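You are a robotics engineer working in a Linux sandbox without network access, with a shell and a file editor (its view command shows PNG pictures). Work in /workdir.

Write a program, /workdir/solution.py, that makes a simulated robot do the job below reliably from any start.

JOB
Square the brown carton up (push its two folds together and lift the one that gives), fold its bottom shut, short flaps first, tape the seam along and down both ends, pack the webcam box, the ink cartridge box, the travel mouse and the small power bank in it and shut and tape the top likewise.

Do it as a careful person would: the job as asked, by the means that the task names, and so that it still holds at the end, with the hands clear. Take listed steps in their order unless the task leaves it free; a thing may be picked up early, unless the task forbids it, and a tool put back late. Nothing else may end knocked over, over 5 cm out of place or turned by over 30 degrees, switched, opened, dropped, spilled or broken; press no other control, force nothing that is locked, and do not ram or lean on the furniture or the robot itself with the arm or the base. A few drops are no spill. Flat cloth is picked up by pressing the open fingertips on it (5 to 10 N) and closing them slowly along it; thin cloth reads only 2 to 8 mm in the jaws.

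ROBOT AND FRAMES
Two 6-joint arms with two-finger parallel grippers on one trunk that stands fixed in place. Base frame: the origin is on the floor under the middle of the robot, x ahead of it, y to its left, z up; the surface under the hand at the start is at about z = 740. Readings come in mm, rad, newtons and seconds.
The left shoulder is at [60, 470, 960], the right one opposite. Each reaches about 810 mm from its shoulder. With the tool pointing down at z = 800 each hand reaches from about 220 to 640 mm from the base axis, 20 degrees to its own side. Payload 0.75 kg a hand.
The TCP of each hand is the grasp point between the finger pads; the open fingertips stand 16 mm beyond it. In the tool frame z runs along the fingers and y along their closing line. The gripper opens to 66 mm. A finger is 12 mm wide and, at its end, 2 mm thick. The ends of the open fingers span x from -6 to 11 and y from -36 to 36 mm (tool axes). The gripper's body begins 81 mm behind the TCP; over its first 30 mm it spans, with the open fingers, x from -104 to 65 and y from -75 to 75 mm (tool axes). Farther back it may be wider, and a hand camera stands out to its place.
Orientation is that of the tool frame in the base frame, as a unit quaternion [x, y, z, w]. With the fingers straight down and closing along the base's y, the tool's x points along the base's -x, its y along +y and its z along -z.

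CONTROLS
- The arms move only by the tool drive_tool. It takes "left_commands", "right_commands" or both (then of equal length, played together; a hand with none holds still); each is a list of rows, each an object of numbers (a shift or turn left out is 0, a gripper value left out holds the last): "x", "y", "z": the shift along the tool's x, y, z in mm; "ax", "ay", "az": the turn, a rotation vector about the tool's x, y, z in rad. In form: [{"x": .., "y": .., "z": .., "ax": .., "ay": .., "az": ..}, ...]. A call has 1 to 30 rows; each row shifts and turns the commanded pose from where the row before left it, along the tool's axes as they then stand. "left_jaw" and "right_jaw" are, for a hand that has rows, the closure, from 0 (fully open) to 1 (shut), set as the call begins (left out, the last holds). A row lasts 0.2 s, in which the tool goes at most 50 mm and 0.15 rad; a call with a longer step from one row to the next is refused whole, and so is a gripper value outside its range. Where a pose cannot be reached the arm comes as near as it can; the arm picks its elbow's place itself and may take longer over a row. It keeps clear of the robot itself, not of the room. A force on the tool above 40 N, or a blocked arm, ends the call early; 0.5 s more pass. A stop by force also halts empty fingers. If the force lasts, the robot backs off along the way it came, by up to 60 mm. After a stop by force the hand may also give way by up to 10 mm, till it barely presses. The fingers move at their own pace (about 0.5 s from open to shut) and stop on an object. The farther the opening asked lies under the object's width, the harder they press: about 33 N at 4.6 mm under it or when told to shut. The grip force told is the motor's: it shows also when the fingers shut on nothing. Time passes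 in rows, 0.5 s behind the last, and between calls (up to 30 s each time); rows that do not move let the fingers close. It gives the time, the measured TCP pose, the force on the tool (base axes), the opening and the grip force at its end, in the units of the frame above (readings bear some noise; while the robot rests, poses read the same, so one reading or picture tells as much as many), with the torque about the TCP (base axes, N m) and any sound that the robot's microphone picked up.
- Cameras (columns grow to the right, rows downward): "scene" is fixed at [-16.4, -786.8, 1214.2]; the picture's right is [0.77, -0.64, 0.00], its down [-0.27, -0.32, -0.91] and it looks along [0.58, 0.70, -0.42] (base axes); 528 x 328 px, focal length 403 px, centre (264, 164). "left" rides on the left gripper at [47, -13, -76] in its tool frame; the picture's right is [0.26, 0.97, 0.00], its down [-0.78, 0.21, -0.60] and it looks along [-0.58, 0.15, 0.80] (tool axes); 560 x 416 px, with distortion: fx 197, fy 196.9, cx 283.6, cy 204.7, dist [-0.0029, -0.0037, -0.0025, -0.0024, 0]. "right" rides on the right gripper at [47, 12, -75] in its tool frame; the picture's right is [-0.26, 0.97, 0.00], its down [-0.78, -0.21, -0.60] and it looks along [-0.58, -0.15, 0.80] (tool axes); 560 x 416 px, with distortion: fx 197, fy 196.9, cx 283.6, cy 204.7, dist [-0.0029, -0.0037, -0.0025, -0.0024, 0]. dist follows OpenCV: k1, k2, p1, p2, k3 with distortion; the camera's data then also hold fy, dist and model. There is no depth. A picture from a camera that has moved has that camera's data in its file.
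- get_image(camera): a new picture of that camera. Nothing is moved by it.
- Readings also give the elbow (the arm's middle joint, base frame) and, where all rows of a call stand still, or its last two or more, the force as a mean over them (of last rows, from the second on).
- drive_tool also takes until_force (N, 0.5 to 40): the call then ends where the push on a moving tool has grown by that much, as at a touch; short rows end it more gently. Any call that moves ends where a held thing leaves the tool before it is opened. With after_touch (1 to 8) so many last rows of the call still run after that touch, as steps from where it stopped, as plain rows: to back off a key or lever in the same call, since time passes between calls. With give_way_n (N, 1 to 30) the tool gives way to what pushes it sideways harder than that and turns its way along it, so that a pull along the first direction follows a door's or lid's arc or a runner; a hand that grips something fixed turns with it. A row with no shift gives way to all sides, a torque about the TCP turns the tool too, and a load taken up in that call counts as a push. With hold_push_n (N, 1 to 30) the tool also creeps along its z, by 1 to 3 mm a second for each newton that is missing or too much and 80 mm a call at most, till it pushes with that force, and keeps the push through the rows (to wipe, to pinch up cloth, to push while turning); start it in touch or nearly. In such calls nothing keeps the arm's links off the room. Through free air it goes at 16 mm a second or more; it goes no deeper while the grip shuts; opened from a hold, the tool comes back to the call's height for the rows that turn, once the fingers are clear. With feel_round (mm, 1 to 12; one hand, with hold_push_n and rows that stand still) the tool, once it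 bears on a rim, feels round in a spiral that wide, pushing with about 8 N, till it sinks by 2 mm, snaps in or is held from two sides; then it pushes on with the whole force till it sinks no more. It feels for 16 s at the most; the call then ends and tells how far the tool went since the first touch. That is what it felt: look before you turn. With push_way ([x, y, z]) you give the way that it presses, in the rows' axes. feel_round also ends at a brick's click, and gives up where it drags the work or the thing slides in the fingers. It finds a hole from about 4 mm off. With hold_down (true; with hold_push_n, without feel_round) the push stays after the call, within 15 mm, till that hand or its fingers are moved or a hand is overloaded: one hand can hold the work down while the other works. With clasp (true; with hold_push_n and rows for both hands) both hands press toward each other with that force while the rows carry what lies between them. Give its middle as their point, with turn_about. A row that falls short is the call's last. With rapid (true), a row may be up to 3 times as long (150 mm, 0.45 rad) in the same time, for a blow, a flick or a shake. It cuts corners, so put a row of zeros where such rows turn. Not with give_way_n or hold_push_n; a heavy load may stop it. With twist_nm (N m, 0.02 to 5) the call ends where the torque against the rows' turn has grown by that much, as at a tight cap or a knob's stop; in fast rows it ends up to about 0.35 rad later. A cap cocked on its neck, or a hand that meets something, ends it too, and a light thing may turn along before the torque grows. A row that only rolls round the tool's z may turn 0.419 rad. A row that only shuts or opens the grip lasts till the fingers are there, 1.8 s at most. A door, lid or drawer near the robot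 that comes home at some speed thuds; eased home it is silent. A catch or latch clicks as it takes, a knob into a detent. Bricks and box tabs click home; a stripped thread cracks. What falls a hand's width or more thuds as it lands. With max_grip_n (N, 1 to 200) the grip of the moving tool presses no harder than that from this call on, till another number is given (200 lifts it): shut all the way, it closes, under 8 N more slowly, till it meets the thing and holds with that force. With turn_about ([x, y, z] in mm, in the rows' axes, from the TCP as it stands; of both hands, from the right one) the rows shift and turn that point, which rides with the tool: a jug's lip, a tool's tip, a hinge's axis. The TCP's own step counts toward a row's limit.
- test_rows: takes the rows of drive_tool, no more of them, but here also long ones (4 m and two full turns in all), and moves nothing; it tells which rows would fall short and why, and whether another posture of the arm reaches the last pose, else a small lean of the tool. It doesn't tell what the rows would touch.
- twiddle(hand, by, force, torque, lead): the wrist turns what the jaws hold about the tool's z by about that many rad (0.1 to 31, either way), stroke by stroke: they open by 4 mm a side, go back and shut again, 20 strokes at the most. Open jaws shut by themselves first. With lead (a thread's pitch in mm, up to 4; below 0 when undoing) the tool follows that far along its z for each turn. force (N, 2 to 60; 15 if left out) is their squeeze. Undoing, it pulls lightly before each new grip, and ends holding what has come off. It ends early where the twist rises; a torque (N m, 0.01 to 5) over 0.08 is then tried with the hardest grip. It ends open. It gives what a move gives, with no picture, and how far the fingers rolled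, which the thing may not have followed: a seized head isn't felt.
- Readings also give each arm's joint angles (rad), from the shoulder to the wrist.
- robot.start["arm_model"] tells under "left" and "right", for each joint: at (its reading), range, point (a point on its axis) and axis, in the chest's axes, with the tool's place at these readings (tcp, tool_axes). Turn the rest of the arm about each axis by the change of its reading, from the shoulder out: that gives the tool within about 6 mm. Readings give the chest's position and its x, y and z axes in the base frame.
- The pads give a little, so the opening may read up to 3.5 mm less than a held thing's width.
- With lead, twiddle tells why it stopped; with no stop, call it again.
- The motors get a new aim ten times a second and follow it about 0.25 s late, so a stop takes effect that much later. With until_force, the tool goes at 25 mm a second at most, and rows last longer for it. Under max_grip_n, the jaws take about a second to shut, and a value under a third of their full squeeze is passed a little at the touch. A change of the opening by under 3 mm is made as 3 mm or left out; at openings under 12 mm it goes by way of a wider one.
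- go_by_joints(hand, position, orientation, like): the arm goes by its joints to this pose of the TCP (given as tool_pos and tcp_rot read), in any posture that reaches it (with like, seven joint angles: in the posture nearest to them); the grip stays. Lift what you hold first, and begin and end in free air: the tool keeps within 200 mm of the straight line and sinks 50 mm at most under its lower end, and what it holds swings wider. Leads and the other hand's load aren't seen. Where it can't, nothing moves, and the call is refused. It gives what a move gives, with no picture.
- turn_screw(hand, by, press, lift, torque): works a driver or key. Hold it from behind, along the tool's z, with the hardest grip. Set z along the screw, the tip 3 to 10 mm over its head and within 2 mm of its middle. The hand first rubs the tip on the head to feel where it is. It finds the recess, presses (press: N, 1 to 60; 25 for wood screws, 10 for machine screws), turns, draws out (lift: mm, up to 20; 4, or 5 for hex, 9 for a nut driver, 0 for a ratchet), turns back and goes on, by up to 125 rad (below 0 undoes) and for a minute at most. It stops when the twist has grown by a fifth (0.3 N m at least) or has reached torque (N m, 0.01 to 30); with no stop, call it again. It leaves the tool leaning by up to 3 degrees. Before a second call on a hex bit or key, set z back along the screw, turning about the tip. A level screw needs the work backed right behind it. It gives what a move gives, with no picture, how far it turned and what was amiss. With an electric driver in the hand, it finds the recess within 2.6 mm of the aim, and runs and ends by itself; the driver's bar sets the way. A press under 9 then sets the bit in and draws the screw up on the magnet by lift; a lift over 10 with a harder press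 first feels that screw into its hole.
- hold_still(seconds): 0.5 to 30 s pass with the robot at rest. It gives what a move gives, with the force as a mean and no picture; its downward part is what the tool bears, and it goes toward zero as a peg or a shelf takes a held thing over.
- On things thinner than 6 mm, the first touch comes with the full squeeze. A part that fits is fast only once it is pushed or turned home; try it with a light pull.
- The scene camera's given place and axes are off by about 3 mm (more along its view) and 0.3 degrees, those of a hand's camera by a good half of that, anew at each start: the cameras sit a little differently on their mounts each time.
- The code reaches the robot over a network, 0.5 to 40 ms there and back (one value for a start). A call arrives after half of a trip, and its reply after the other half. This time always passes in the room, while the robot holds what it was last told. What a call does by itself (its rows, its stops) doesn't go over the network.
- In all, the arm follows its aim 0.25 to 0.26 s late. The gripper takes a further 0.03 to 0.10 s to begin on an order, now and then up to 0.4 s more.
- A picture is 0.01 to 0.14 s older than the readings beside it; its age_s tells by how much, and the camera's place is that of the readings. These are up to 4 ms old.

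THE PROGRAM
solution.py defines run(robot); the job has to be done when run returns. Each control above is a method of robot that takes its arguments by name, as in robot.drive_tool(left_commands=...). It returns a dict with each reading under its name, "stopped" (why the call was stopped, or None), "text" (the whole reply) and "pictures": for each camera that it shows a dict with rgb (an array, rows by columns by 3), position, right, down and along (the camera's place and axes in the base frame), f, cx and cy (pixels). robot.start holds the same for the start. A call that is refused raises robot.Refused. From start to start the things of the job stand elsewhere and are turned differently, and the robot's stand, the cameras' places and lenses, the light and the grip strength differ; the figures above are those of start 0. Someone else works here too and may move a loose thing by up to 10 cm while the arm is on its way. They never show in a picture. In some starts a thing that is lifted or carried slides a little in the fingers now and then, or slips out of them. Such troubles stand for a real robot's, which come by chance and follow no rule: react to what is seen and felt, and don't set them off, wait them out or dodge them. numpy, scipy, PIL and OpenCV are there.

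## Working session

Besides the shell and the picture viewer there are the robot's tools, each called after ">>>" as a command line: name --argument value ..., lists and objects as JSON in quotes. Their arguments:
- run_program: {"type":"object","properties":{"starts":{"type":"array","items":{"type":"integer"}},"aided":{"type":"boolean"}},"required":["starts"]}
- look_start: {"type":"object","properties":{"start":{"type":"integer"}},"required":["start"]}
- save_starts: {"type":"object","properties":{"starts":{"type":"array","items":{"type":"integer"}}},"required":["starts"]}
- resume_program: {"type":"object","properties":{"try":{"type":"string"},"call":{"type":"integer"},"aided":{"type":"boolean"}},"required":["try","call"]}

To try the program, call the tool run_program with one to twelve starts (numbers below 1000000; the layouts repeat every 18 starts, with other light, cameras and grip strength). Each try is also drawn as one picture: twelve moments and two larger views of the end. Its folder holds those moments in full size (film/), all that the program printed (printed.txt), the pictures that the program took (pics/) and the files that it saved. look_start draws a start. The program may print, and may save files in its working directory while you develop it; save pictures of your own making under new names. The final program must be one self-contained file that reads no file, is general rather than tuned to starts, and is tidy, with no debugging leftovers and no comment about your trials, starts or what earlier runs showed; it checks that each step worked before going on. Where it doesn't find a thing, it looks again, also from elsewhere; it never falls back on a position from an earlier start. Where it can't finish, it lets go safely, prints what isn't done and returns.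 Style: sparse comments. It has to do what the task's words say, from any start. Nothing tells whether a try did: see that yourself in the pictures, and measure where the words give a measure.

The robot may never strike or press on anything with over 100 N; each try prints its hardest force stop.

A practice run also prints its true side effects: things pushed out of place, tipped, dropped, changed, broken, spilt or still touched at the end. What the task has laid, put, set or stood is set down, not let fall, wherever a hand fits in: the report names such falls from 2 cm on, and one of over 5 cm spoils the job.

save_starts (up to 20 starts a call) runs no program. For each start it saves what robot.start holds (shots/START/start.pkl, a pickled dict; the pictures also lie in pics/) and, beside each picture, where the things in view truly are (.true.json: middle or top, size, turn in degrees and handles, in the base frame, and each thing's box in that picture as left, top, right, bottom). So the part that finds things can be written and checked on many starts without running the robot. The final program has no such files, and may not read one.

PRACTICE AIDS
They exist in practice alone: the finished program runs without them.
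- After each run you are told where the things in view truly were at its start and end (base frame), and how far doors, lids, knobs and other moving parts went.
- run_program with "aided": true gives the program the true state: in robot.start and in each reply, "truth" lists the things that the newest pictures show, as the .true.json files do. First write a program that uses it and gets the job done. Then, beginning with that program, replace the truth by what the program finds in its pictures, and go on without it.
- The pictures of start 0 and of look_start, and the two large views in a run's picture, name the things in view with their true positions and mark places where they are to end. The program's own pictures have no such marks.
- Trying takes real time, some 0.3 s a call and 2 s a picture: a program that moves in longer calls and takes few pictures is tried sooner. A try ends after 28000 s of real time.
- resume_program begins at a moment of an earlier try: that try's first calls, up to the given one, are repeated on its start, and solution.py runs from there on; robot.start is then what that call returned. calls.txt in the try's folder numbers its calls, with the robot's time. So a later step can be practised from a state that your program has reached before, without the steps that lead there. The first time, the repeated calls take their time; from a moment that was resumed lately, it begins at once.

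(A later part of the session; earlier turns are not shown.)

```bash
cd /workdir; cat src/p1_geometry.py src/p2_body.py
```

```text
"""Makes up a flat carton, tapes its bottom, packs four things into it and tapes its top."""
from contextlib import suppress
from dataclasses import dataclass, replace
from itertools import combinations, cycle, product

import cv2
import numpy as np
from scipy.spatial import ConvexHull, KDTree
from scipy.spatial.transform import Rotation

EX, EY, EZ = np.eye(3)
HANDS = ('left', 'right')
TABLE = 740.0


class Setback(Exception):
    """A step went wrong and may be tried again."""


# ---------------------------------------------------------------- geometry
# Lengths are mm and angles degrees. A pose is a pair (position, rotation matrix).

def vec(*values):
    return np.array(values, float)


def norm(v):
    return float(np.linalg.norm(v))


def unit(v):
    return v / (np.linalg.norm(v, axis=-1, keepdims=True) + 1e-12)


def capped(v, length):
    return v * min(1, length / (norm(v) + 1e-12))


def sin(angle):
    return np.sin(np.radians(angle))


def cos(angle):
    return np.cos(np.radians(angle))


def wrap(angle, period=360):
    return (angle + period / 2) % period - period / 2


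def heading(v):
    return float(np.degrees(np.arctan2(v[1], v[0])))


def toward(azimuth):
    return vec(cos(azimuth), sin(azimuth), 0)


def rot(axis, angle=1.0):
    return cv2.Rodrigues(np.radians(np.asarray(axis, float) * angle))[0]


def turn_between(a, b):
    return np.degrees(Rotation.from_matrix(b @ a.T).as_rotvec())


def blend(a, b, share):
    return a[0] + share * (b[0] - a[0]), rot(turn_between(a[1], b[1]), share) @ a[1]


def moved(pose, shift):
    return pose[0] + shift, pose[1]


def placed(points, pose):
    return pose[0] + points @ pose[1].T


def joined(outer, inner):
    return placed(inner[0], outer), outer[1] @ inner[1]


def inverse(pose):
    return -pose[0] @ pose[1], pose[1].T


def frame(z, y):
    z = unit(z)
    y = unit(y - z * (y @ z))
    return np.c_[np.cross(y, z), y, z]


def tool(azimuth, lean=0, roll=0):
    """Fingers leaning from straight down toward the azimuth."""
    return rot(EZ, azimuth) @ rot(EY, 180 - lean) @ rot(EZ, roll)


TIP, FRONT_OF_TIP, BACK_OF_TIP = (3, 0, 16), (-4, 0, 16), (9, 0, 16)


def on(point, rotation, spot=TIP):
    """The pose that brings a spot of the tool to the point."""
    return point - rotation @ vec(*spot), rotation


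def corners(xs, ys, zs):
    return np.array(list(product(xs, ys, zs)), float)


def hand_parts(opening):
    """The gripper as convex lumps in the tool frame."""
    gap = opening / 2
    fingers = [np.r_[corners((-4, 10), (gap, gap + 2), (16,)), corners((-26, 26), (gap, gap + 26), (-43, -72))]
               * (1, side, 1) for side in (1, -1)]
    return fingers + [corners((-30, 30), (-75, 75), (-72, -98)), corners((40, 62), (-22, 22), (-72, -95)),
                      corners((-118, -70), (-21, 21), (-100, -143)), corners((-35, 35), (-35, 35), (-98, -220))]


HAND_POINTS = vec(*(a + share * (b - a) for part in hand_parts(66) for a, b in combinations(part, 2)
                    for share in (0, 0.33, 0.67, 1)))


def room(points, blocks):
    """How far the points keep from blocks, each a pose and half sizes."""
    return min([(np.abs(placed(points, inverse(pose))) - half).max(axis=1).min() for pose, half in blocks] + [999])


class Arm:
    LOW = vec(-172, -100, 30, -172, 4, -172)
    HIGH = vec(172, 68, 170, 172, 124, 172)
    STIFFNESS = vec(66, 280, 280, 70, 200, 10)
    UPPER, LOWER, HAND, CRANK = 305.9, 300.0, 200.0, 11.23

    def __init__(self, name):
        self.side = 1 if name == 'left' else -1
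        self.shoulder = vec(60, 470 * self.side, 960)
        self.offsets = np.zeros(6)
        self.mount = np.zeros(6)

    def chain(self, q):
        """Joint axes, points on them and the tool's pose."""
        upper = rot(EZ, -self.side * q[0])
        lower = upper @ rot(EY, q[1] + q[2])
        rolled = lower @ rot(EZ, -self.side * q[3])
        hand = rolled @ rot(EY, q[4]) @ rot(EZ, -self.side * q[5])
        elbow = self.shoulder + self.UPPER * upper @ rot(EY, q[1] + self.CRANK)[:, 2]
        wrist = elbow + self.LOWER * lower[:, 2]
        axes = [-self.side * EZ, upper[:, 1], upper[:, 1], -self.side * lower[:, 2], rolled[:, 1],
                -self.side * hand[:, 2]]
        points = [self.shoulder, self.shoulder, elbow, wrist, wrist, wrist]
        return np.array(axes), np.array(points), (wrist + self.HAND * hand[:, 2], hand)

    def pose(self, q):
        return self.chain(q)[2]

    def stretch(self, pose):
        return norm(pose[0] - self.HAND * pose[1][:, 2] - self.shoulder)

    def solve(self, pose):
        wrist = pose[0] - self.HAND * pose[1][:, 2] - self.shoulder
        bend = np.arccos(np.clip((wrist @ wrist - self.UPPER ** 2 - self.LOWER ** 2)
                                 / (2 * self.UPPER * self.LOWER), -1, 1))
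        slope = (np.arctan2(norm(wrist[:2]), wrist[2])
                 - np.arctan2(self.LOWER * np.sin(bend), self.UPPER + self.LOWER * np.cos(bend)))
        slope, bend = np.degrees([slope, bend])
        m = (rot(EZ, heading(wrist)) @ rot(EY, slope + bend)).T @ pose[1]
        return vec(-self.side * heading(wrist), slope - self.CRANK, bend + self.CRANK,
                   -self.side * heading(m[:, 2]), np.degrees(np.arccos(np.clip(m[2, 2], -1, 1))),
                   -self.side * heading((-m[2, 0], m[2, 1])))

    def allows(self, q):
        return bool((q > self.LOW).all() and (q < self.HIGH).all())

    def within_reach(self, pose):
        """The pose, drawn in a little if the arm would be overstretched."""
        for _ in range(20):
            q = self.solve(pose)
            if q[1] < self.HIGH[1] - 1 and q[2] > self.LOW[2] + 2:
                break
            pose = moved(pose, 2 * unit(self.shoulder - pose[0] + self.HAND * pose[1][:, 2]))
        return pose

    def ease(self, pose):
        """Above zero where the arm holds the pose well clear of its limits."""
        q = self.solve(pose)
        return min(575 - self.stretch(pose), 3 * (64 - q[1]), 2 * (160 - q[2]), 2 * (160 - abs(q[3])), 3 * (q[4] - 15),
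                   2 * (162 - abs(q[5])))

    def radial(self, point):
        return heading(point - self.shoulder)

    def touching(self, point):
        """Shut fingers on a point, as upright as the reach lets them be."""
        return max((on(point, tool(self.radial(point), lean), BACK_OF_TIP) for lean in range(15, 51, 5)),
                   key=lambda pose: min(15, self.ease(pose)))

    def gaze(self, target, distance, lean, azimuth=None):
        """The pose in which the hand's camera sees the target past the fingers."""
        azimuth = self.radial(target) if azimuth is None else azimuth
        poses = [on(target - (distance + farther) * tool(azimuth, lean + flatter + 7)[:, 2], tool(azimuth, lean + flatter),
                    (47, -13 * self.side, -76))
                 for farther, flatter in ((0, 0), (0, 8), (0, 16), (40, 24), (100, 26), (200, 30), (0, -12), (0, -24))]
        return max(poses, key=lambda pose: min(0, self.ease(pose)))

    def carry(self, pose, q, change):
        """Where something fixed to the tool gets to when the joints change."""
        before, after = self.pose(q), self.pose(q + change)
        turn = after[1] @ before[1].T
        return after[0] + turn @ (pose[0] - before[0]), turn @ pose[1]

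    def bearing(self, pose, force, point):
        """The command under which the soft arm, held at the pose, pushes on the point with the force."""
        q = self.solve(pose)
        axes, points, _ = self.chain(q)
        torques = np.cross(axes, point - points) @ force / 1000
        return self.carry(pose, q, np.degrees(torques / self.STIFFNESS))


# ---------------------------------------------------------------- moving

class Body:
    """Drives the arms to true poses and takes pictures."""

    SAG = vec(0, 0, 5)

    def __init__(self, robot):
        self.robot = robot
        self.reply = robot.start
        self.arms = {hand: Arm(hand) for hand in HANDS}
        self.scene_mount = np.zeros(6)
        self.gains = {camera: np.ones(3) for camera in HANDS + ('scene',)}
        self.aim = {hand: self.reading(hand) for hand in HANDS}
        self.goal = dict(self.aim)
        self.bias = {hand: (np.zeros(3), np.zeros(3)) for hand in HANDS}
        self.load = {hand: np.zeros((0, 3)) for hand in HANDS}
        self.obstacles = []
        self.heard = ''

    def reading(self, hand):
        return vec(*self.reply[hand + '_tool_pos']), Rotation.from_quat(self.reply[hand + '_tcp_rot']).as_matrix()

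    def joints(self, hand):
        return np.degrees(self.reply[hand + '_joint angles'])[[0, 1, 3, 4, 5, 6]]

    def opening(self, hand):
        return self.reply[hand + '_opening']

    def pose(self, hand):
        arm = self.arms[hand]
        return arm.carry(self.reading(hand), self.joints(hand), arm.offsets)

    def command_for(self, hand, pose):
        arm = self.arms[hand]
        position, rotation = arm.carry(pose, arm.solve(pose), -arm.offsets)
        return arm.within_reach((position + self.bias[hand][0], rot(self.bias[hand][1]) @ rotation))

    def play(self, tracks, rest=0, **options):
        """Sends the hands along lists of commanded poses, one row for each."""
        rows = {}
        for hand, track in tracks.items():
            steps = [np.r_[a[1].T @ (b[0] - a[0]), np.radians(a[1].T @ turn_between(a[1], b[1]))]
                     for a, b in zip([self.aim[hand]] + track, track)] + [np.zeros(6)] * rest
            rows[hand] = [dict(zip(('x', 'y', 'z', 'ax', 'ay', 'az'), map(float, step))) for step in steps]
        for first in range(0, max(map(len, rows.values())), 30):
            self.reply = self.robot.drive_tool(**{hand + '_commands': rows[hand][first:first + 30] for hand in rows},
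                                               **options)
            self.heard += ' '.join(line for line in self.reply['text'].splitlines() if 'heard' in line)
            if self.reply['stopped'] or 'out of reach' in self.reply['text']:
                for hand in tracks:
                    self.aim[hand], self.goal[hand] = self.reading(hand), self.pose(hand)
                raise Setback(self.reply['stopped'] or 'a pose was out of reach')
            self.aim.update({hand: track[:first + 30][-1] for hand, track in tracks.items() if track})

    def go(self, step=30, rest=0, **ways):
        """Moves hands along straight lines through poses; further arguments go to the drive."""
        paths = {hand: ways.pop(hand) for hand in HANDS if hand in ways}
        paths = {hand: path if isinstance(path, list) else [path] for hand, path in paths.items()}
        tracks = {hand: [self.aim[hand]] for hand in paths}
        for poses in zip(*paths.values()):
            legs = {hand: (tracks[hand][-1], self.command_for(hand, pose)) for hand, pose in zip(paths, poses)}
            count = max(max(norm(b[0] - a[0]) / step, norm(turn_between(a[1], b[1])) / 7) for a, b in legs.values())
            done = 0
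            while done < 0.9999:
                share = min(1 / np.ceil(count + 1e-6), 1 - done)
                for _ in range(4):
                    ahead = {hand: blend(*legs[hand], done + share) for hand in legs}
                    swing = max(np.abs(wrap(self.arms[hand].solve(ahead[hand])
                                            - self.arms[hand].solve(tracks[hand][-1]))).max() for hand in legs)
                    if swing < 11:
                        break
                    share /= 2
                else:
                    share *= 2
                done += share
                for hand in legs:
                    tracks[hand].append(ahead[hand])
        self.play({hand: track[1:] for hand, track in tracks.items()}, rest, **ways)
        self.goal.update({hand: path[-1] for hand, path in paths.items()})

    def settle(self, *hands, within=2.5):
        """Takes up what the soft joints leave of the way."""
        for _ in range(2):
            off = []
            for hand in hands:
                (position, rotation), goal = self.pose(hand), self.goal[hand]
                if within < norm(goal[0] - position) < 45:
                    shift, turn = self.bias[hand]
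                    self.bias[hand] = shift + goal[0] - position, turn + turn_between(rotation, goal[1])
                    off.append(hand)
            if off:
                self.go(rest=1, **{hand: self.goal[hand] for hand in off})

    def lift(self, height, *hands):
        self.go(step=25, **{hand: moved(self.pose(hand), height * EZ) for hand in hands})

    def clearance(self, hand, pose):
        points = placed(np.r_[HAND_POINTS, self.load[hand]], pose)
        return min(points[:, 2].min() - TABLE - 55, room(points, self.obstacles))

    def swing(self, hand, pose):
        """A way by the joints, arched as far as it takes to keep clear."""
        arm = self.arms[hand]
        start, end = arm.solve(self.aim[hand]), arm.solve(self.command_for(hand, pose))
        if not arm.allows(end):
            raise Setback('a pose is out of reach')
        shares = np.linspace(0, 1, 25)[:, None]
        needed = min(35, *(self.clearance(hand, arm.pose(q)) - 2 for q in (start, end)))
        best = None
        for arch in (0, 6, 12, 20, 30):
            way = start + shares * (end - start) - arch * np.sin(np.pi * shares) ** 0.7 * vec(0, 1, 0, 0, 0, 0)
            gap = min(self.clearance(hand, arm.pose(q)) for q in way)
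            if best is None or gap > best[0]:
                best = gap, way
            if gap >= needed:
                break
        return best[1]

    def travel(self, step=38, rest=2, **ways):
        """Takes hands through free air to poses."""
        poses = {hand: ways.pop(hand) for hand in HANDS if hand in ways}
        routes, count = {}, 1
        for hand, pose in poses.items():
            self.bias[hand] = self.SAG, np.zeros(3)
            way = self.swing(hand, pose)
            stops = [self.arms[hand].pose(q) for q in way]
            costs = np.cumsum([0] + [max(norm(b[0] - a[0]) / step, norm(turn_between(a[1], b[1])) / 7.5,
                                         np.abs(change).max() / 10, 1e-6)
                                     for a, b, change in zip(stops, stops[1:], np.diff(way, axis=0))])
            routes[hand] = way, costs / costs[-1]
            count = max(count, int(costs[-1]) + 2)
        shares = np.linspace(0, 1, count + 1)[1:]
        self.play({hand: [self.arms[hand].pose(vec(*(np.interp(share, costs, joint) for joint in way.T)))
                          for share in shares] for hand, (way, costs) in routes.items()}, rest, **ways)
        self.goal.update(poses)

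    def grip(self, hand, width, force=200):
        self.play({hand: []}, 6 if width == 0 else 3, max_grip_n=force, **{hand + '_jaw': 1 - width / 66})

    def wait(self, seconds):
        self.reply = self.robot.hold_still(seconds=seconds)

    def look(self, *cameras):
        return [View(self, camera, self.robot.get_image(camera=camera)['pictures'][camera]) for camera in cameras]
```

```bash
cd /workdir; cat src/dev.py; cat src/mk.py; cat dev/k3.py; sed -n 1,200p src/p4_shapes.py
```

```text
import pickle, time, zlib, base64, traceback, io
class Pk(pickle.Pickler):
    def persistent_id(s,o): return (type(o).__name__,o.__dict__) if type(o).__name__ in('Arm','Carton','Item') else None
class Unpk(pickle.Unpickler):
    def persistent_load(s,p): o=object.__new__(globals()[p[0]]);o.__dict__.update(p[1]);return o
def dumps(o): f=io.BytesIO();Pk(f).dump(o);return f.getvalue()
def loads(b): return Unpk(io.BytesIO(b)).load()
np.set_printoptions(precision=1, suppress=True, linewidth=220)
def log(*a):
    with open('log.txt','a') as f: print(*a,file=f)
class Spy:
    def __init__(s,r,n=0): s.r=r;s.start=r.start;s.n=s.n0=n;s.T={};s.shots=[];s.last={k:v for k,v in r.start.items() if k not in('pictures','truth')};s.note(r.start)
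    def note(s,r):
        for t in r.get('truth') or []: s.T[t['name'].replace('brown carton ','')]=dict(t,n=s.n)
    def fresh(s): return {k:v for k,v in s.T.items() if v['n']>s.n0}
    def __getattr__(s,k):
        if k=='Refused': return s.r.Refused
        def call(**kw):
            s.n+=1;r=getattr(s.r,k)(**kw)
            if k=='get_image':
                s.note(r);p=dict(r['pictures'][kw['camera']]);del p['rgb']
                s.shots.append(dict(n=s.n,n0=s.n0,camera=kw['camera'],pic=p,reply=s.last,T=s.fresh(),tag=TAG[0]))
            else:
                s.n0=s.n;s.last={k:v for k,v in r.items() if k not in('pictures','truth')}
                ex=[l for l in r['text'].split('\n') if 'stopped in' in l or 'out of reach' in l or 'heard' in l or 'left the' in l]
                if [e for e in ex if e.replace(',rip','')!='heard: rip'] or r['stopped']: log('   !!',s.n,r['clock'],(r['stopped'] or '')[:90],[e[:100] for e in ex if 'stopped in' not in e])
            return r
        return call
TAG=['']
class Halt(BaseException): pass
def true_carton(T,guess):
    sh=T.get('right wall',T.get('left wall',{'now':guess.shear}))['now'];s=75*cos(sh);h=75*sin(sh)
    M={'front':(-s,h+1.5,50.5),'back':(s,-h-1.5,50.5),'left':(-111.5,0,47),'right':(111.5,0,47)};P=[];Q=[];A=[]
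    for n,m in M.items():
        for e,k in(('top',1),('bottom',-1)):
            t=T.get('%s %s flap'%(n,e))
            if t: P.append(vec(*m)*(1,1,k));Q.append(t['pivot']);A.append(t['now'])
    if len(P)<3: return None
    P=np.array(P);Q=np.array(Q);R=Rotation.align_vectors(Q-Q.mean(0),P-P.mean(0))[0].as_matrix();C=Q.mean(0)-R@P.mean(0)
    S=max((np.diag(vec(*d)) for d in((1,1,1),(-1,-1,1),(1,-1,-1),(-1,1,-1))),key=lambda S:np.trace(guess.pose[1].T@R@S))
    up,lo=list(guess.upper),list(guess.lower)
    for p,a in zip(P@S,A):
        i=(0 if p[0]<0 else 1) if abs(p[0])>100 else (2 if p[1]>0 else 3)
        (up if p[2]>0 else lo)[i]=a
    return Carton((C,R@S),sh if S[2,2]>0 else 180-sh,tuple(up),tuple(lo))
def show(c): return 'none' if c is None else '%s yaw %.1f tilt %.0f sh %.0f up %s lo %s'%(c.pose[0],c.yaw,min(np.degrees(np.arccos(np.clip(np.abs(c.pose[1][2]),0,1)))),c.shear,np.round(c.upper).astype(int).tolist(),np.round(c.lower).astype(int).tolist())
def true_roller(T,hand):
    g=T.get('blue tape gun')
    if not g: return None
    h=vec(*g['handles'][0]);d=unit(vec(*g['centre'])-h);v0=-hand[1][:,1]
    p=unit(v0-d*(v0@d));k=np.arctan2(17.5,95.25);u=d*np.cos(k)-p*np.sin(k);v=p*np.cos(k)+d*np.sin(k)
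    return h,np.c_[u,v,np.cross(u,v)]
_fit=fit;QUAL=[0]
def fit(*a,**k):
    r=_fit(*a,**k);QUAL[0]=r[1];return r
class Dev(Job):
    OVERRIDE=False;depth=0
    def say(s,*a): r=s.body.robot;log('  %d %.0fs'%(r.n,r.last['clock']),*a)
    def mark(s,what,**k):
        r=s.body.robot;s.marks.append(dict(n=r.n,n0=r.n0,what=what,tag=TAG[0],carton=s.carton,**k))
    def checked(s,what,f,views,*a,**k):
        if s.depth: return f(views,*a,**k)
        s.depth=1;err=None;t=time.process_time();s.mark(what,args=a,kw=k)
        try: out=f(views,*a,**k)
        except Setback as e: err=e
        finally: s.depth=0
        c=s.carton;tr=true_carton(s.body.robot.fresh(),c)
        s.say(what,'q %.2f cpu %.1f'%(QUAL[0],time.process_time()-t),err or '',show(c))
        if tr:
            d=c.pose[0]-tr.pose[0];dy=wrap(c.yaw-tr.yaw);fl=max([abs(c.upper[i]-tr.upper[i]) for i in a[0]]) if what=='flaps' else 0
            bad=err or norm(d[:2])>10 or abs(dy)>4 or fl>10 or (what=='shear' and abs(c.shear-tr.shear)>6)
            log('        BAD err',d,'%.1f'%dy,'true',show(tr)) if bad else log('            err',d[:2],'%.1f'%dy,*(('sh %.0f'%tr.shear,np.round(tr.upper)) if what!='locate' else ()))
            if bad and s.OVERRIDE and norm(turn_between(tr.pose[1],rot(EZ,tr.yaw-c.yaw)@c.pose[1]))<12:
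                s.carton=replace(tr,pose=(tr.pose[0],rot(EZ,tr.yaw-c.yaw)@c.pose[1]),upper=tr.upper if what=='flaps' else c.upper,lower=c.lower)
                return {'locate':s.carton,'shear':tr.shear}.get(what) or min(tr.upper[i] for i in a[0])
        if err: raise err
        return out
    def locate(s,*a,**k): return s.checked('locate',super().locate,*a,**k)
    def see_shear(s,*a,**k): return s.checked('shear',super().see_shear,*a,**k)
    def see_flaps(s,*a,**k): return s.checked('flaps',super().see_flaps,*a,**k)
    def peek(s,what):
        s.body.robot.get_image(camera='scene');s.say(what,'true',show(true_carton(s.body.robot.fresh(),s.carton)),'F',s.body.reply['left_force'],s.body.reply['right_force'])
    def see_item(s,name,views,reach):
        s.mark('item',item=s.items[name],reach=reach);t=time.process_time();it=super().see_item(name,views,reach);tr=s.body.robot.fresh().get(name)
        s.say('item',name[:6],reach,'cpu %.1f'%(time.process_time()-t),it and (it.pose[0][:2].round().tolist(),round(heading(it.pose[1][:,0]))),
              tr and it and ('err',(it.pose[0]-tr['centre'])[:2].round().tolist(),round(wrap(heading(it.pose[1][:,0])-tr['yaw']-90*(tr['size'][0]<tr['size'][1]),180)),tr['tilt']) or tr and tr['centre'])
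        return it
    def still_there(s,item,views):
        s.mark('still',item=item);ok=super().still_there(item,views);tr=s.body.robot.fresh().get(item.name)
        s.say('still',ok,'q %.2f'%QUAL[0],tr and (item.pose[0]-tr['centre'])[:2]);return ok
    def is_packed(s,name):
        ok=super().is_packed(name);s.mark('packed',item=s.items[name]);T=s.body.robot.fresh();t=T.get(name);c=true_carton(T,s.carton) or s.carton
        s.say('packed',name[:6],ok,t and ((placed(vec(*t['centre']),inverse(c.pose))+50.5*EZ).round().tolist(),t['tilt']));return True
    def tape_cover(s,views):
        s.mark('tape');r=super().tape_cover(views);s.say('tape',r);return r
    def see_gun(s):
        super().see_gun();t=s.body.robot.fresh().get('blue tape gun');s.say('gun at',s.gun[0][:2],round(heading(s.gun[1][:,0])),'true',t and t['handles'][0])
    def gunerr(s):
        h=s.body.pose('right');g=true_roller(s.body.robot.fresh(),h)
        if g:
            c=true_carton(s.body.robot.fresh(),s.carton) or s.carton;X,Y,_=c.pose[1].T;u=g[1][:,0];t=joined(inverse(h),g)
            log('        err true',placed(placed(ROLLER,g),inverse(c.pose)).round()-50*EZ,'box',(s.carton.pose[0]-c.pose[0])[:2].round(),round(s.carton.yaw-c.yaw,1))
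            return t
    def see_gun_in_hand(s,views):
        s.mark('gun',held=s.held);m=s.roller();p=s.pivot_of(s.held);s.held=h=super().see_gun_in_hand(views);g=joined(s.body.pose('right'),h);X,Y,_=s.carton.pose[1].T;u=g[1][:,0]
        s.say('gun q %.2f'%QUAL[0],'seen',s.roller().round(),'was',m.round(),'piv %.0f/%.0f'%(p,s.pivot_of(h)),'lean %.0f side %.0f'%(np.degrees(np.arctan2(u@X,-u[2])),np.degrees(np.arcsin(u@Y))));s.gunerr()
        return h
    def roll(s,*a,**k):
        r=super().roll(*a,**k);s.say('roll',[np.round(x).tolist() for x in a[-1]],s.body.heard.replace('heard: ','') or '-',s.roller().round(),'op %.1f'%s.body.opening('right'))
        if PEEK and abs(a[-1][0])>120: s.body.look('scene');s.gunerr()
        return r
    def miss(s,hand,flap,along,angle,out):
        r=super().miss(hand,flap,along,angle,out);b=s.body
        if PEEK:
            if b.robot.n==b.robot.n0: b.robot.get_image(camera='scene')
            c=true_carton(b.robot.fresh(),s.carton)
            if c:
                d=placed(vec(*TIP),b.pose(hand))-c.on_flap(flap,0,0,along)
                t='%s%d %.0f>%.0f m%.0f,%.0f r%.0f'%(hand[0],flap,angle,c.upper[flap],r@s.carton.flap_way(flap,angle+90),r@s.carton.flap_way(flap,angle),d@c.flap_way(flap,c.upper[flap]))
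                if s.bn==b.robot.n: open('log.txt','a').write('        err '+t+'\n')
                else: log('   b',b.robot.n,'box',((c.pose[0]-s.carton.pose[0])@s.carton.pose[1])[:2].round().astype(int),'%.0f sh%.0f'%(c.yaw-s.carton.yaw,c.shear),t)
                s.bn=b.robot.n
        return r
    bn=0
    def checkpoint(j,n,nxt):
        r=j.body.robot;TAG[0]=n;log('==',n,'call',r.n,'clock',r.last['clock'],'real %.0f'%(time.time()-j.t0))
        if n in j.saved: return
        j.saved.add(n)
        open('ck_%s.txt'%n,'wb').write(base64.b64encode(zlib.compress(dumps(dict(n=r.n,next=nxt,job={k:v for k,v in j.__dict__.items() if k not in('body','left','right','marks','plan','OVERRIDE','saved','t0','last','leans','fails')},body={k:v for k,v in j.body.__dict__.items() if k not in('robot','reply')})))))
        j.dump()
        if n==j.last: raise Halt
    def dump(j):
        b=j.body;r=b.robot
        open('data.pkl','wb').write(dumps(dict(shots=r.shots,T=r.T,start=r.last,marks=j.marks,gains=b.gains,cal=[(a.offsets,a.mount) for a in b.arms.values()]+[b.scene_mount])))
    def seal(j):
        j.say('straddle height %.0f'%(j.body.pose('left')[0]-j.straddling(90,0)[0])[2])
        n='seal2' if j.carton.lower[0] else 'seal';j.checkpoint(n,n);super().seal()
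    def recover(j,trouble):
        tb=traceback.extract_tb(trouble.__traceback__) if isinstance(trouble,Exception) else []
        j.say('SETBACK',('' if isinstance(trouble,Setback) else 'Error '+type(trouble).__name__+' ')+str(trouble)[:80],'@',' '.join('%s:%d'%(f.name,f.lineno) for f in tb if f.name not in('complete','play','go','checked','roll'))[-110:])
        j.body.look(*CAMERAS);j.carton and log('    true',show(true_carton(j.body.robot.fresh(),j.carton)))
        j.fails+=1
        if j.fails>MAXFAIL: raise Halt
        super().recover(trouble)
PEEK=True;MAXFAIL=4
NAMES='survey clear square stand close tip stand2 pack close2 tidy'.split()
def devrun(robot,resume=None,first=None,last=None,override=False):
    st=loads(zlib.decompress(base64.b64decode(resume))) if resume and robot.start['clock']>1 else None
    r=Spy(robot,st['n'] if st else 0);j=Dev(r);j.OVERRIDE=override;j.marks=[];b=j.body;j.saved=set();j.t0=time.time();j.last=last;j.fails=0
    if st:
        j.__dict__.update(st['job']);b.__dict__.update(st['body']);j.left,j.right=b.arms.values();first=first or st['next'];j.backdrop=j.backdrop if j.backdrop is not None else np.zeros((0,3))
        if first in('tip','stand2','pack','close2','seal2'): j.gun_home=j.gun_home or j.gun
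    else: first='survey'
    try:
        if first.startswith('seal'):
            j.carton=replace(j.carton,shear=90);first=first.replace('seal','close')
            try: j.seal()
            except Setback as e: j.recover(e)
            j.saved.add(first)
        for n,(_,f) in list(zip(NAMES,j.steps()))[NAMES.index(first):]:
            j.checkpoint(n,n)
            if not j.complete(f): log('GAVE UP',n);break
        else: log('DONE',show(true_carton(r.T,j.carton)))
    except Halt: pass
    except Exception:
        log('FAILED',TAG[0],traceback.format_exc()[-700:])
    log('end call',r.n,'clock',r.last['clock'],'real %.0f'%(time.time()-j.t0));j.dump()
"""python src/mk.py [RUN:STEP ...] [first=STEP] [last=STEP] [ov] [x=extra.py]"""
import sys,glob,subprocess
a=[x.split(':') for x in sys.argv[1:] if ':' in x];k=dict(x.split('=') for x in sys.argv[1:] if '=' in x);ck={}
for run,step in a:
    d=glob.glob('/workdir/runs/%s'%run)[0];l=[l.split() for l in open(d+'/log.txt') if l.startswith("== "+step+" ")][0]
    ck[float(l[5])]=open(d+'/ck_%s.txt'%step).read();print(run,step,'call',l[3])
open('/workdir/src/e.py','w').write('def run(robot):\n    ck=%r\n    devrun(robot,ck and ck[min(ck,key=lambda t:abs(t-robot.start["clock"]))],%r,%r,%r)\n'%(ck,k.get('first'),k.get('last'),'ov' in sys.argv))
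subprocess.run([sys.executable,'/workdir/src/build.py','dev.py']+([k['x']] if 'x' in k else [])+['e.py'],check=True)
exec(open('/workdir/dev/off.py').read())
for run in sys.argv[1:]:
  for f in sorted(glob.glob('/workdir/runs/%s/data.pkl'%run)):
    d=loads(open(f,'rb').read());b=mkbody(d);S={s['n']:s for s in d['shots']};last=-99;out=[]
    for m in d['marks']:
        if m['what']!='gun': continue
        first=abs(Taping.pivot_of(m['held'])-Taping.pivot_of(Taping.in_hand(Taping,40)))<1e-6 or (run<'076' and m['n']-last>45);last=m['n']
        if not first: continue
        s=S[m['n']];b.reply=s['reply'];h=b.pose('right');g=true_roller(s['T'],h)
        if g:
            t=joined(inverse(h),g);out.append('%d: piv %.0f tcp %s op %.1f F %.0f'%(m['n'],Taping.pivot_of(t),inverse(t)[0].round().astype(int),b.opening('right'),s['reply']['right_finger_force']))
        else: out.append('%d none'%m['n'])
    print(f.split('/')[-2],' | '.join(out))


# ---------------------------------------------------------------- shapes and their fitting

class Lump:
    """A convex solid."""

    def __init__(self, points):
        hull = ConvexHull(points)
        face, corner = np.nonzero(hull.neighbors > np.arange(len(hull.neighbors))[:, None])
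        self.points, self.planes, self.sides = points, hull.equations, (face, hull.neighbors[face, corner])
        self.ends = points[hull.simplices[face[:, None], (corner[:, None] + [1, 2]) % 3]]
        self.sharp = (self.planes[self.sides[0], :3] * self.planes[self.sides[1], :3]).sum(axis=1) < 0.5

    def lines(self, eye):
        facing = self.planes @ np.r_[eye, 1] > 0
        a, b = facing[self.sides[0]], facing[self.sides[1]]
        return self.ends[(a != b) | (a & self.sharp)]

    def hides(self, points, eye):
        height = points @ self.planes[:, :3].T + self.planes[:, 3] + 0.2
        slope = (eye - points) @ self.planes[:, :3].T
        crossing = -height / np.where(np.abs(slope) < 1e-9, 1e-9, slope)
        return np.where(slope < 0, crossing, 0.008).max(axis=1) < np.where(slope < 0, 1, crossing).min(axis=1)


def sheet(*quad):
    quad = vec(*quad)
    half = 0.5 * unit(np.cross(quad[1] - quad[0], quad[3] - quad[0]))
    return Lump(np.r_[quad + half, quad - half])


def drum(x, y, radius, heights):
    return Lump(vec(*(vec(x, y, z) + radius * toward(angle) for z in heights for angle in range(0, 360, 12))))


def trace(view, lumps, pose, screens=()):
    """Points on the edges that the view would see, and the vectors that its edge field should have there."""
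    eye = (view.position - pose[0]) @ pose[1]
    lines = np.concatenate([lump.lines(eye) for lump in lumps])
    pixels = view.project(placed(lines, pose))
    run = (pixels[:, 1] - pixels[:, 0]) @ [1, 1j]
    length = np.where((np.abs(pixels) < 2000).all(axis=(1, 2)), np.abs(run), 0)
    marks, reach = np.arange(0, length.sum(), 2.5), np.cumsum(length)
    line = np.searchsorted(reach, marks, 'right').clip(0, len(lines) - 1)
    share = ((reach[line] - marks) / length[line])[:, None]
    points = share * lines[line, 0] + (1 - share) * lines[line, 1]
    for lump in list(lumps) + list(screens):
        seen = ~lump.hides(points, eye)
        points, line = points[seen], line[seen]
    points = placed(points, pose)
    pixels = view.project(points).round().astype(int)
    kept = np.flatnonzero((pixels >= 0).all(axis=1) & (pixels < view.clear.shape[::-1]).all(axis=1))
    kept = kept[view.clear[pixels[kept, 1], pixels[kept, 0]]]
    kept = kept[np.unique(pixels[kept] // 3 @ [1, 1000], return_index=True)[1]]
    normal = -(run[line[kept]] / length[line[kept]]) ** 2
    return points[kept], np.c_[normal.real, normal.imag]


def support(views, lumps, pose, moves=np.zeros((1, 6)), grain=2.0, screens=()):
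    """How well the edges show after each move (shift and turn), and how many points tell."""
    turns = Rotation.from_rotvec(moves[:, 3:], degrees=True).as_matrix()
    total, count = np.zeros(len(moves)), 0
    for view in views:
        points, normals = trace(view, lumps, pose, screens)
        if len(points) < 5:
            continue
        every = len(points) * len(moves) // 150000 + 1
        blur = np.clip(grain * view.focal[0] / norm(points.mean(axis=0) - view.position), 1.1, 8)
        tried = (points[::every] - pose[0]) @ turns.transpose(0, 2, 1) + (pose[0] + moves[:, None, :3])
        field = view.read(view.edges(1.1 * 1.5 ** np.round(np.log(blur / 1.1) / np.log(1.5))), tried)
        total += len(points) * (field * normals[::every]).sum(axis=2).clip(-0.3, 0.9).mean(axis=1)
        count += len(points)
    return total / (count + 10), count


def fit(views, lumps, pose, freedom, screens=()):
    """Moves the shape within its freedom (rows of greatest shift and turn) to where its edges show best."""
    size = np.concatenate([lump.points for lump in lumps]).std(axis=0).max()
    reach = np.linalg.norm(freedom * np.repeat([1, np.radians(1.5 * size)], 3), axis=1)
    dice = np.random.default_rng(0)

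    def best(pose, grain, span, number):
        shares = np.minimum(1, span / reach)
        count = int(np.clip(np.prod(np.maximum(1, 2.4 * shares * reach / grain)), 250, 25000))
        moves = np.r_[np.zeros((1, len(reach))), dice.uniform(-1, 1, (count, len(reach)))] * shares
        scores = support(views, lumps, pose, moves @ freedom, grain, screens)[0]
        for _ in range(number):
            move = moves[scores.argmax()]
            scores[(np.abs(moves - move) * reach).max(axis=1) < 2.5 * grain] = -1
            move = move @ freedom
            yield pose[0] + move[:3], rot(move[3:]) @ pose[1]

    coarse, found = np.clip(reach.max() / 5, 2.5, 9), []
    for guess in best(pose, coarse, reach.max(), 1 + int(min(reach.max() / 12, 5))):
        for grain, span in ((0.6 * coarse, 1.5 * coarse), (2, coarse), (1, 2.5)):
            guess = next(best(guess, grain, span, 1))
        found.append((guess, support(views, lumps, guess, screens=screens)[0][0]))
    return max(found, key=lambda result: result[1])


def sliding(shift, turn):
    return np.diag(vec(shift, shift, 0, 0, 0, turn))[[0, 1, 5]]


@dataclass(frozen=True)
class Carton:
    """The tube's axis is z. Flaps are in the order -x, +x, +y, -y; those at +z are the upper ones."""
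    pose: tuple
    shear: float = 90
    upper: tuple = (0, 0, 0, 0)
    lower: tuple = (0, 0, 0, 0)

    @classmethod
    def lying(cls, spot, yaw, shear=90, **flaps):
        """On the table with its +y wall, whose middle is at the spot."""
        along = toward(yaw)
        centre = vec(*spot[:2], TABLE + 3.7 + 75 * sin(shear)) + 75 * cos(shear) * along
        return cls((centre, np.c_[along, -EZ, np.cross(EZ, along)]), shear, **flaps)

    @classmethod
    def standing(cls, spot, yaw, taped):
        return cls((vec(*spot[:2], TABLE + (52.4 if taped else 126.5)), rot(EZ, yaw)), 90 if taped else 96,
                   lower=(90 * taped,) * 4)

    @property
    def yaw(self):
        return heading(self.pose[1][:, 0])

    @property
    def upright(self):
        return self.pose[1][2, 2] > 0.5

    @property
    def shut(self):
        return min(self.upper[2:]) > 62

    @property
    def spot(self):
        return vec(*(self.pose[0] - 75 * cos(self.shear) * self.pose[1][:, 0])[:2], TABLE)

    def rim(self, x, y, z=0):
        """A point, measured from the middle of the upper rim."""
        return placed(vec(x, y, 50.5 + z), self.pose)

    def flap_way(self, index, angle):
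        """The direction from the hinge of an upper flap to its edge, when it is folded in by the angle."""
        return self.pose[1] @ (cos(angle) * EZ + sin(angle) * (EX, -EX, -EY, EY)[index])

    def on_flap(self, index, angle, out, along=0, off=0):
        """A point that far out on an upper flap at this angle, and off its outer face."""
        hinge = ((-111, along, -3.5), (111, along, -3.5), (along, 76), (along, -76))[index]
        return self.rim(*hinge) + out * self.flap_way(index, angle) + off * self.flap_way(index, angle - 90)

    def sheared(self, shear):
        if self.upright:
            return replace(self, shear=shear)
        return self.lying(self.spot, self.yaw, shear, upper=self.upper, lower=self.lower)

    def folded(self, index, angle):
        return replace(self, upper=self.upper[:index] + (angle,) + self.upper[index + 1:])

    def shape(self):
        lean, half = 75 * cos(self.shear), 75 * sin(self.shear) + 2
        posts = vec((-111 + lean, -half, 0), (-111 - lean, half, 0), (111 - lean, half, 0), (111 + lean, -half, 0))
        walls = [(posts[i], posts[(i + 1) % 4], height) for i, height in ((0, 47), (2, 47), (1, 50.5), (3, 50.5))]
        lumps = [sheet(a - height * EZ, b - height * EZ, b + height * EZ, a + height * EZ) for a, b, height in walls]
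        for end, angles in ((EZ, self.upper), (-EZ, self.lower)):
            for (a, b, height), angle in zip(walls, angles):
                along = unit(b - a)
                out = 75.5 * (cos(angle) * end + sin(angle) * np.cross(along, EZ))
                a, b = a + 3 * along + height * end, b - 3 * along + height * end
                lumps.append(sheet(a, b, b + out, a + out))
        return lumps

    def block(self):
        points = np.concatenate([lump.points for lump in self.shape()])
        low, high = points.min(axis=0), points.max(axis=0)
        return (placed((low + high) / 2, self.pose), self.pose[1]), (high - low) / 2

    def evidence(self, views, grain=2.0, demand=0.15):
        quality, count = support(views, self.shape(), self.pose, grain=grain)
        return (quality[0] - demand) * count

    def fitted(self, views, shift, turn):
        pose, quality = fit(views, self.shape(), self.pose, sliding(shift, turn))
        return replace(self, pose=pose), quality

    def with_flaps_seen(self, views, indices, angles):
        """Where the views leave it open, a flap is taken to be where it was expected."""
        carton = self
        for index in indices:
            carton = max((carton.folded(index, angle) for angle in angles if index < 2 or angle < 96),
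                         key=lambda c: c.evidence(views, 4, 0.4) + 28 * (abs(c.upper[index] - self.upper[index]) < 11))
            carton = max((carton.folded(index, carton.upper[index] + change) for change in range(-4, 5, 2)),
                         key=lambda c: c.evidence(views, 2, 0.4))
        return carton


@dataclass(frozen=True)
```

```bash
cd /workdir; export OMP_NUM_THREADS=1 OPENBLAS_NUM_THREADS=1; sed -n 200,362p src/p4_shapes.py; python dev/k3.py '080*'; python dev/k3.py '075*'
```

```text
@dataclass(frozen=True)
class Item:
    """Its pose is that of the middle of its foot; x runs along its length."""
    name: str
    colour: str
    size: tuple
    bite: float
    rounded: bool = False
    pose: tuple = None

    def shape(self):
        length, width, height = self.size
        if not self.rounded:
            return [Lump(corners((-length / 2, length / 2), (-width / 2, width / 2), (0, height)))]
        return [Lump(vec(*(13 * EZ + (cos(rise) * toward(angle) + sin(rise) * EZ)
                           * (length / 2, width / 2, height - 13 if rise > 0 else 13)
                           for rise in (-50, -20, 0, 20, 40, 60, 80) for angle in range(0, 360, 15))))]

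    def block(self):
        return moved(self.pose, self.size[2] / 2 * EZ), vec(*self.size) / 2

    def grip(self, pitch, turn):
        """The hand's pose on it, leaning along its length."""
        yaw = heading(self.pose[1][:, 0]) + turn
        return on(self.pose[0] + 0.6 * pitch * toward(yaw) + (self.size[2] - self.bite) * EZ, tool(yaw, pitch))


ITEMS = (Item('ink cartridge box', 'purple', (90, 36, 48), 19), Item('webcam box', 'green', (85, 52, 50), 21),
         Item('travel mouse', 'red', (94, 55, 33), 26, True), Item('small power bank', 'white', (98, 44, 23), 17))
ROLLER, HUB = vec(236.5, -33, 0), vec(130, 28, 0)
GUN = [Lump(corners((-55, 75), (-9.5, 9.5), (-15, 15))), drum(*HUB[:2], 52, (-24, 24)), drum(*HUB[:2], 36, (-25, 25)),
       drum(*ROLLER[:2], 12, (-26, 26)),
       Lump(vec(*((x, y, z) for x, y in ((53, -15), (235, -38), (242, -28), (160, 43), (53, 43)) for z in (-29, -26))))]
GUN_POINTS = np.concatenate([lump.points for lump in GUN])


# ---------------------------------------------------------------- finding things

WOOD = vec(165, 128, 83)


def coloured(shades, colour):
    red, green, blue = np.moveaxis(shades, -1, 0)
    return {'green': lambda: (green - red > 0.12) & (green - blue > 0.02),
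            'purple': lambda: (blue - green > 0.12) & (red - green > 0.03),
            'red': lambda: (red - green > 0.65) & (green - blue < 0.35),
            'blue': lambda: (blue - red > 0.3) & (green > red),
            'orange': lambda: (red - green > 0.36) & (green - blue > 0.52),
            'white': lambda: (np.abs(red - blue - 0.1) < 0.2) & (np.abs(red - green) < 0.18) & (green > 4.6),
            'wood': lambda: (np.abs(red - blue - 0.65) < 0.22) & (np.abs(red - green - 0.24) < 0.1) & (green > 4.2)}[colour]()


class Plan:
    """The table from above, as a grid."""

    CELL = 4.0

    def __init__(self, xs=(140, 860), ys=(-900, 640)):
        self.x, self.y = np.arange(*xs, self.CELL), np.arange(*ys, self.CELL)
        self.points = np.stack(np.meshgrid(self.x, self.y, [TABLE], indexing='ij'), axis=-1)[:, :, 0]

    def paint(self, views, image_of, height=0):
        """The mean of what the views show at a height over the table; steep, near views count most."""
        total, weights = 0, 1e-9
        for view in views:
            points = self.points + height * EZ
            rays = view.position - points
            weight = (rays[..., 2] ** 2 * view.focal[0] / (rays ** 2).sum(axis=2) ** 1.5) ** 2
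            weight = weight * (view.read(view.clear, points) > 0.99)
            total, weights = total + weight * view.read(image_of(view), points), weights + weight
        return total / (weights + 2e-4)

    def share(self, views, colour, height=0):
        return self.paint(views, lambda view: coloured(view.shades(), colour), height)

    def spots(self, views, colour, height, radius, allowed=True):
        """Middles of patches of a colour, the plainest first."""
        share = self.share(views, colour, height)
        strength = allowed * (cv2.GaussianBlur(share, None, 0.5 * radius / self.CELL)
                              - cv2.GaussianBlur(share, None, 2.5 * radius / self.CELL))
        for _ in range(3):
            spot, value = self.points.reshape(-1, 3)[strength.argmax()], strength.max()
            if value > 0.06:
                yield spot, value
            strength[np.linalg.norm(self.points - spot, axis=2) < 2.5 * radius] = 0


def balance(body, views):
    """Sets the cameras' gains so that the table has the same colour in all of them."""
    patch = corners(range(330, 560, 10), range(-560, 100, 10), (TABLE,))[None]
    for camera, gain in body.gains.items():
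        colours = np.concatenate([view.read(view.rgb, patch)[view.read(view.clear, patch) > 0.99]
                                  for view in views if view.camera == camera] + [WOOD[None]])
        colours = colours[np.abs(np.log((colours[:, 0] + 1) / (colours[:, 2] + 1)) - 0.68) < 0.25]
        gain[:] = WOOD / np.median(colours[colours[:, 0] >= np.median(colours[:, 0])], axis=0)


def sharpest(views, point, number):
    """The views that have the point and its surroundings largest."""
    ring = point + corners((-60, 0, 60), (-60, 0, 60), (0,))[None]
    return sorted(views, key=lambda view: -view.read(view.clear, ring).mean() * view.focal[0]
                  * (view.position - point)[2] / norm(view.position - point) ** 2)[:number]


def find_item(views, item, plan, allowed, sure=0.25):
    """The item where its colour and its edges are seen, or None."""
    shape, found = item.shape(), [(0, None)]
    for spot, strength in plan.spots(views, item.colour, 0.8 * item.size[2], 24, allowed):
        near = sharpest(views, spot, 5)
        poses = [(spot, rot(EZ, yaw)) for yaw in range(0, 180, 15)]
        shifts = np.c_[corners(range(-16, 17, 4), range(-16, 17, 4), (0,)), np.zeros((81, 3))]
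        poses.sort(key=lambda pose: -support(near, shape, pose, shifts, 4)[0].max())
        for pose in poses[:2]:
            pose, quality = fit(near, shape, pose, sliding(18, 14))
            found.append((quality * strength ** 0.5 * (quality > sure), replace(item, pose=pose)))
    return max(found, key=lambda result: result[0])[1]


def find_outline(views, item, plan, allowed):
    """The item by its edges alone, for white on white."""
    shape, spots, guesses = item.shape(), plan.points[allowed], []
    tiles = np.round(spots[:, :2] / 100)
    for tile in np.unique(tiles, axis=0):
        inside = spots[(tiles == tile).all(axis=1)]
        middle = inside.mean(axis=0)
        for yaw in range(0, 180, 9):
            scores = support(views, shape, (middle, rot(EZ, yaw)), np.c_[inside - middle, 0 * inside], 3)[0]
            guesses.append((scores.max(), (inside[scores.argmax()], rot(EZ, yaw))))
    guesses.sort(key=lambda guess: -guess[0])
    pose, quality = max((fit(views, shape, pose, sliding(8, 7)) for _, pose in guesses[:8]), key=lambda found: found[1])
    return replace(item, pose=pose) if quality > 0.44 else None


def find_flat_carton(views):
    found = []
    for x in (310, 410, 510):
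        near = sharpest(views, vec(x, -230, TABLE), 6)
        for yaw in range(-130, -49, 20):
            carton = Carton.lying((x, -170), yaw, 2)
            found.append(Carton(fit(near, carton.shape(), carton.pose, sliding(1, 12) * (60, 230, 0, 0, 0, 1))[0], 2))
    carton = max(found, key=lambda carton: carton.evidence(views, 3))
    carton, quality = carton.fitted(sharpest(views, carton.pose[0], 8), 8, 3)
    return carton if quality > 0.25 else None


def find_gun(views, plan):
    found = [(None, 0.25)]
    for spot, _ in plan.spots(views, 'blue', 54, 30, plan.points[..., 1] < -200):
        near = sharpest(views, spot, 6)
        poses = [(spot + 29 * EZ - rot(EZ, yaw) @ HUB, rot(EZ, yaw)) for yaw in range(-70, 71, 4)]
        pose = max(poses, key=lambda pose: support(near, GUN, pose, grain=6)[0][0])
        found.append(fit(near, GUN, pose, sliding(15, 6)))
    return max(found, key=lambda result: result[1])[0]


def map_table(views, plan):
    """The wooden top's front edge and left edge, and the cells that show a bare top."""
    wood, white = plan.share(views, 'wood') > 0.5, plan.share(views, 'white') > 0.5
    front = plan.x[np.argmax(wood[:, (plan.y > -700) & (plan.y < 100)].mean(axis=1) > 0.6)]
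    deep = (plan.x > front) & (plan.x < front + 450)
    left = plan.y[np.flatnonzero(wood[deep].mean(axis=0) > 0.3)[-1]]
    x, y = plan.points[..., 0], plan.points[..., 1]
    return front, left, (x > front) & ((wood & (y < left)) | (white & (y > left + 15)))
080_start55 302: piv 2 tcp [42  2  3] op 21.7 F 33 | 399: piv 1 tcp [43  2  1] op 21.7 F 33 | 455: piv 21 tcp [40  2 -1] op 21.7 F 33 | 838: piv 7 tcp [44  2  1] op 21.7 F 33 | 934: piv 3 tcp [43  2 -1] op 21.7 F 33 | 1027: piv 1 tcp [42  2  1] op 21.7 F 33
080_start57 373: piv 2 tcp [47  4  6] op 21.7 F 33 | 464: piv 25 tcp [41  4  3] op 21.7 F 33 | 604: piv 1 tcp [47  4  4] op 21.7 F 33 | 662: piv 1 tcp [46  4  3] op 21.7 F 33
080_start58 285: piv 54 tcp [33 -3  1] op 21.6 F 29 | 664: piv 45 tcp [33 -2  3] op 21.6 F 29
080_start60 
080_start62 288: piv 44 tcp [35 -3  2] op 21.8 F 33 | 639: piv 42 tcp [39 -2  2] op 21.8 F 33
080_start64 260: piv 24 tcp [41 -2 -1] op 21.8 F 32 | 359: piv 25 tcp [41 -1 -2] op 21.8 F 33 | 735: piv 28 tcp [39 -2 -3] op 21.8 F 33 | 860: piv 26 tcp [41 -1 -1] op 21.8 F 33 | 946: piv 29 tcp [40 -2 -3] op 21.8 F 33
080_start66 265: piv 7 tcp [42 -3  2] op 21.6 F 33 | 345: piv 7 tcp [39 -3  3] op 21.6 F 33 | 419: piv 21 tcp [41 -2  1] op 21.6 F 33 | 822: piv 19 tcp [40 -2  0] op 21.6 F 33
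080_start69 270: piv 1 tcp [43 -2 -1] op 21.8 F 32 | 364: piv -0 tcp [42 -1 -1] op 21.8 F 32 | 459: piv 45 tcp [31 -1  6] op 21.8 F 32 | 814: piv 19 tcp [40 -1 -5] op 21.8 F 31
075_start36 289: piv 32 tcp [40  4 -6] op 21.6 F 33 | 659: piv 32 tcp [40  3 -6] op 21.6 F 33 | 749: piv 30 tcp [42  3 -6] op 21.6 F 33 | 836: piv 32 tcp [40  3 -6] op 21.6 F 33 | 926: piv 32 tcp [40  3 -6] op 21.6 F 33 | 1020: piv 29 tcp [41  3 -5] op 21.6 F 34
075_start38 282: piv 42 tcp [34  0 -5] op 21.7 F 31 | 603: piv 36 tcp [38  0 -2] op 21.7 F 31 | 693: piv 38 tcp [36  0 -3] op 21.7 F 30 | 781: piv 37 tcp [37  0 -3] op 21.7 F 31 | 866: piv 33 tcp [38  0 -1] op 21.7 F 31 | 965: piv 38 tcp [37  0 -3] op 21.7 F 31
075_start39 
075_start41 284: piv 51 tcp [27 -2 -5] op 21.6 F 22 | 641: piv 50 tcp [33 -2 -6] op 21.6 F 22
075_start43 285: piv 41 tcp [40  3 -6] op 21.6 F 25 | 640: piv 31 tcp [41  3 -4] op 21.6 F 25 | 725: piv 32 tcp [39  3 -4] op 21.6 F 25 | 810: piv 37 tcp [38  3 -5] op 21.6 F 25
075_start45 310: piv 38 tcp [39 -2 -8] op 21.8 F 28 | 633: piv 43 tcp [38 -2 -8] op 21.8 F 28 | 723: piv 40 tcp [38 -3 -8] op 21.8 F 28 | 813: piv 34 tcp [41 -2 -6] op 21.8 F 28 | 915: piv 41 tcp [37 -2 -7] op 21.8 F 28 | 1005: piv 37 tcp [39 -2 -4] op 21.8 F 28
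075_start47 
075_start49 265: piv 40 tcp [40  1  0] op 21.6 F 33 | 597: piv 44 tcp [38  1 -2] op 21.6 F 33 | 683: piv 44 tcp [38  1 -2] op 21.6 F 33 | 767: piv 40 tcp [40  2  0] op 21.6 F 33 | 849: piv 41 tcp [39  2  0] op 21.6 F 33 | 937: piv 40 tcp [39  2  2] op 21.6 F 33
```

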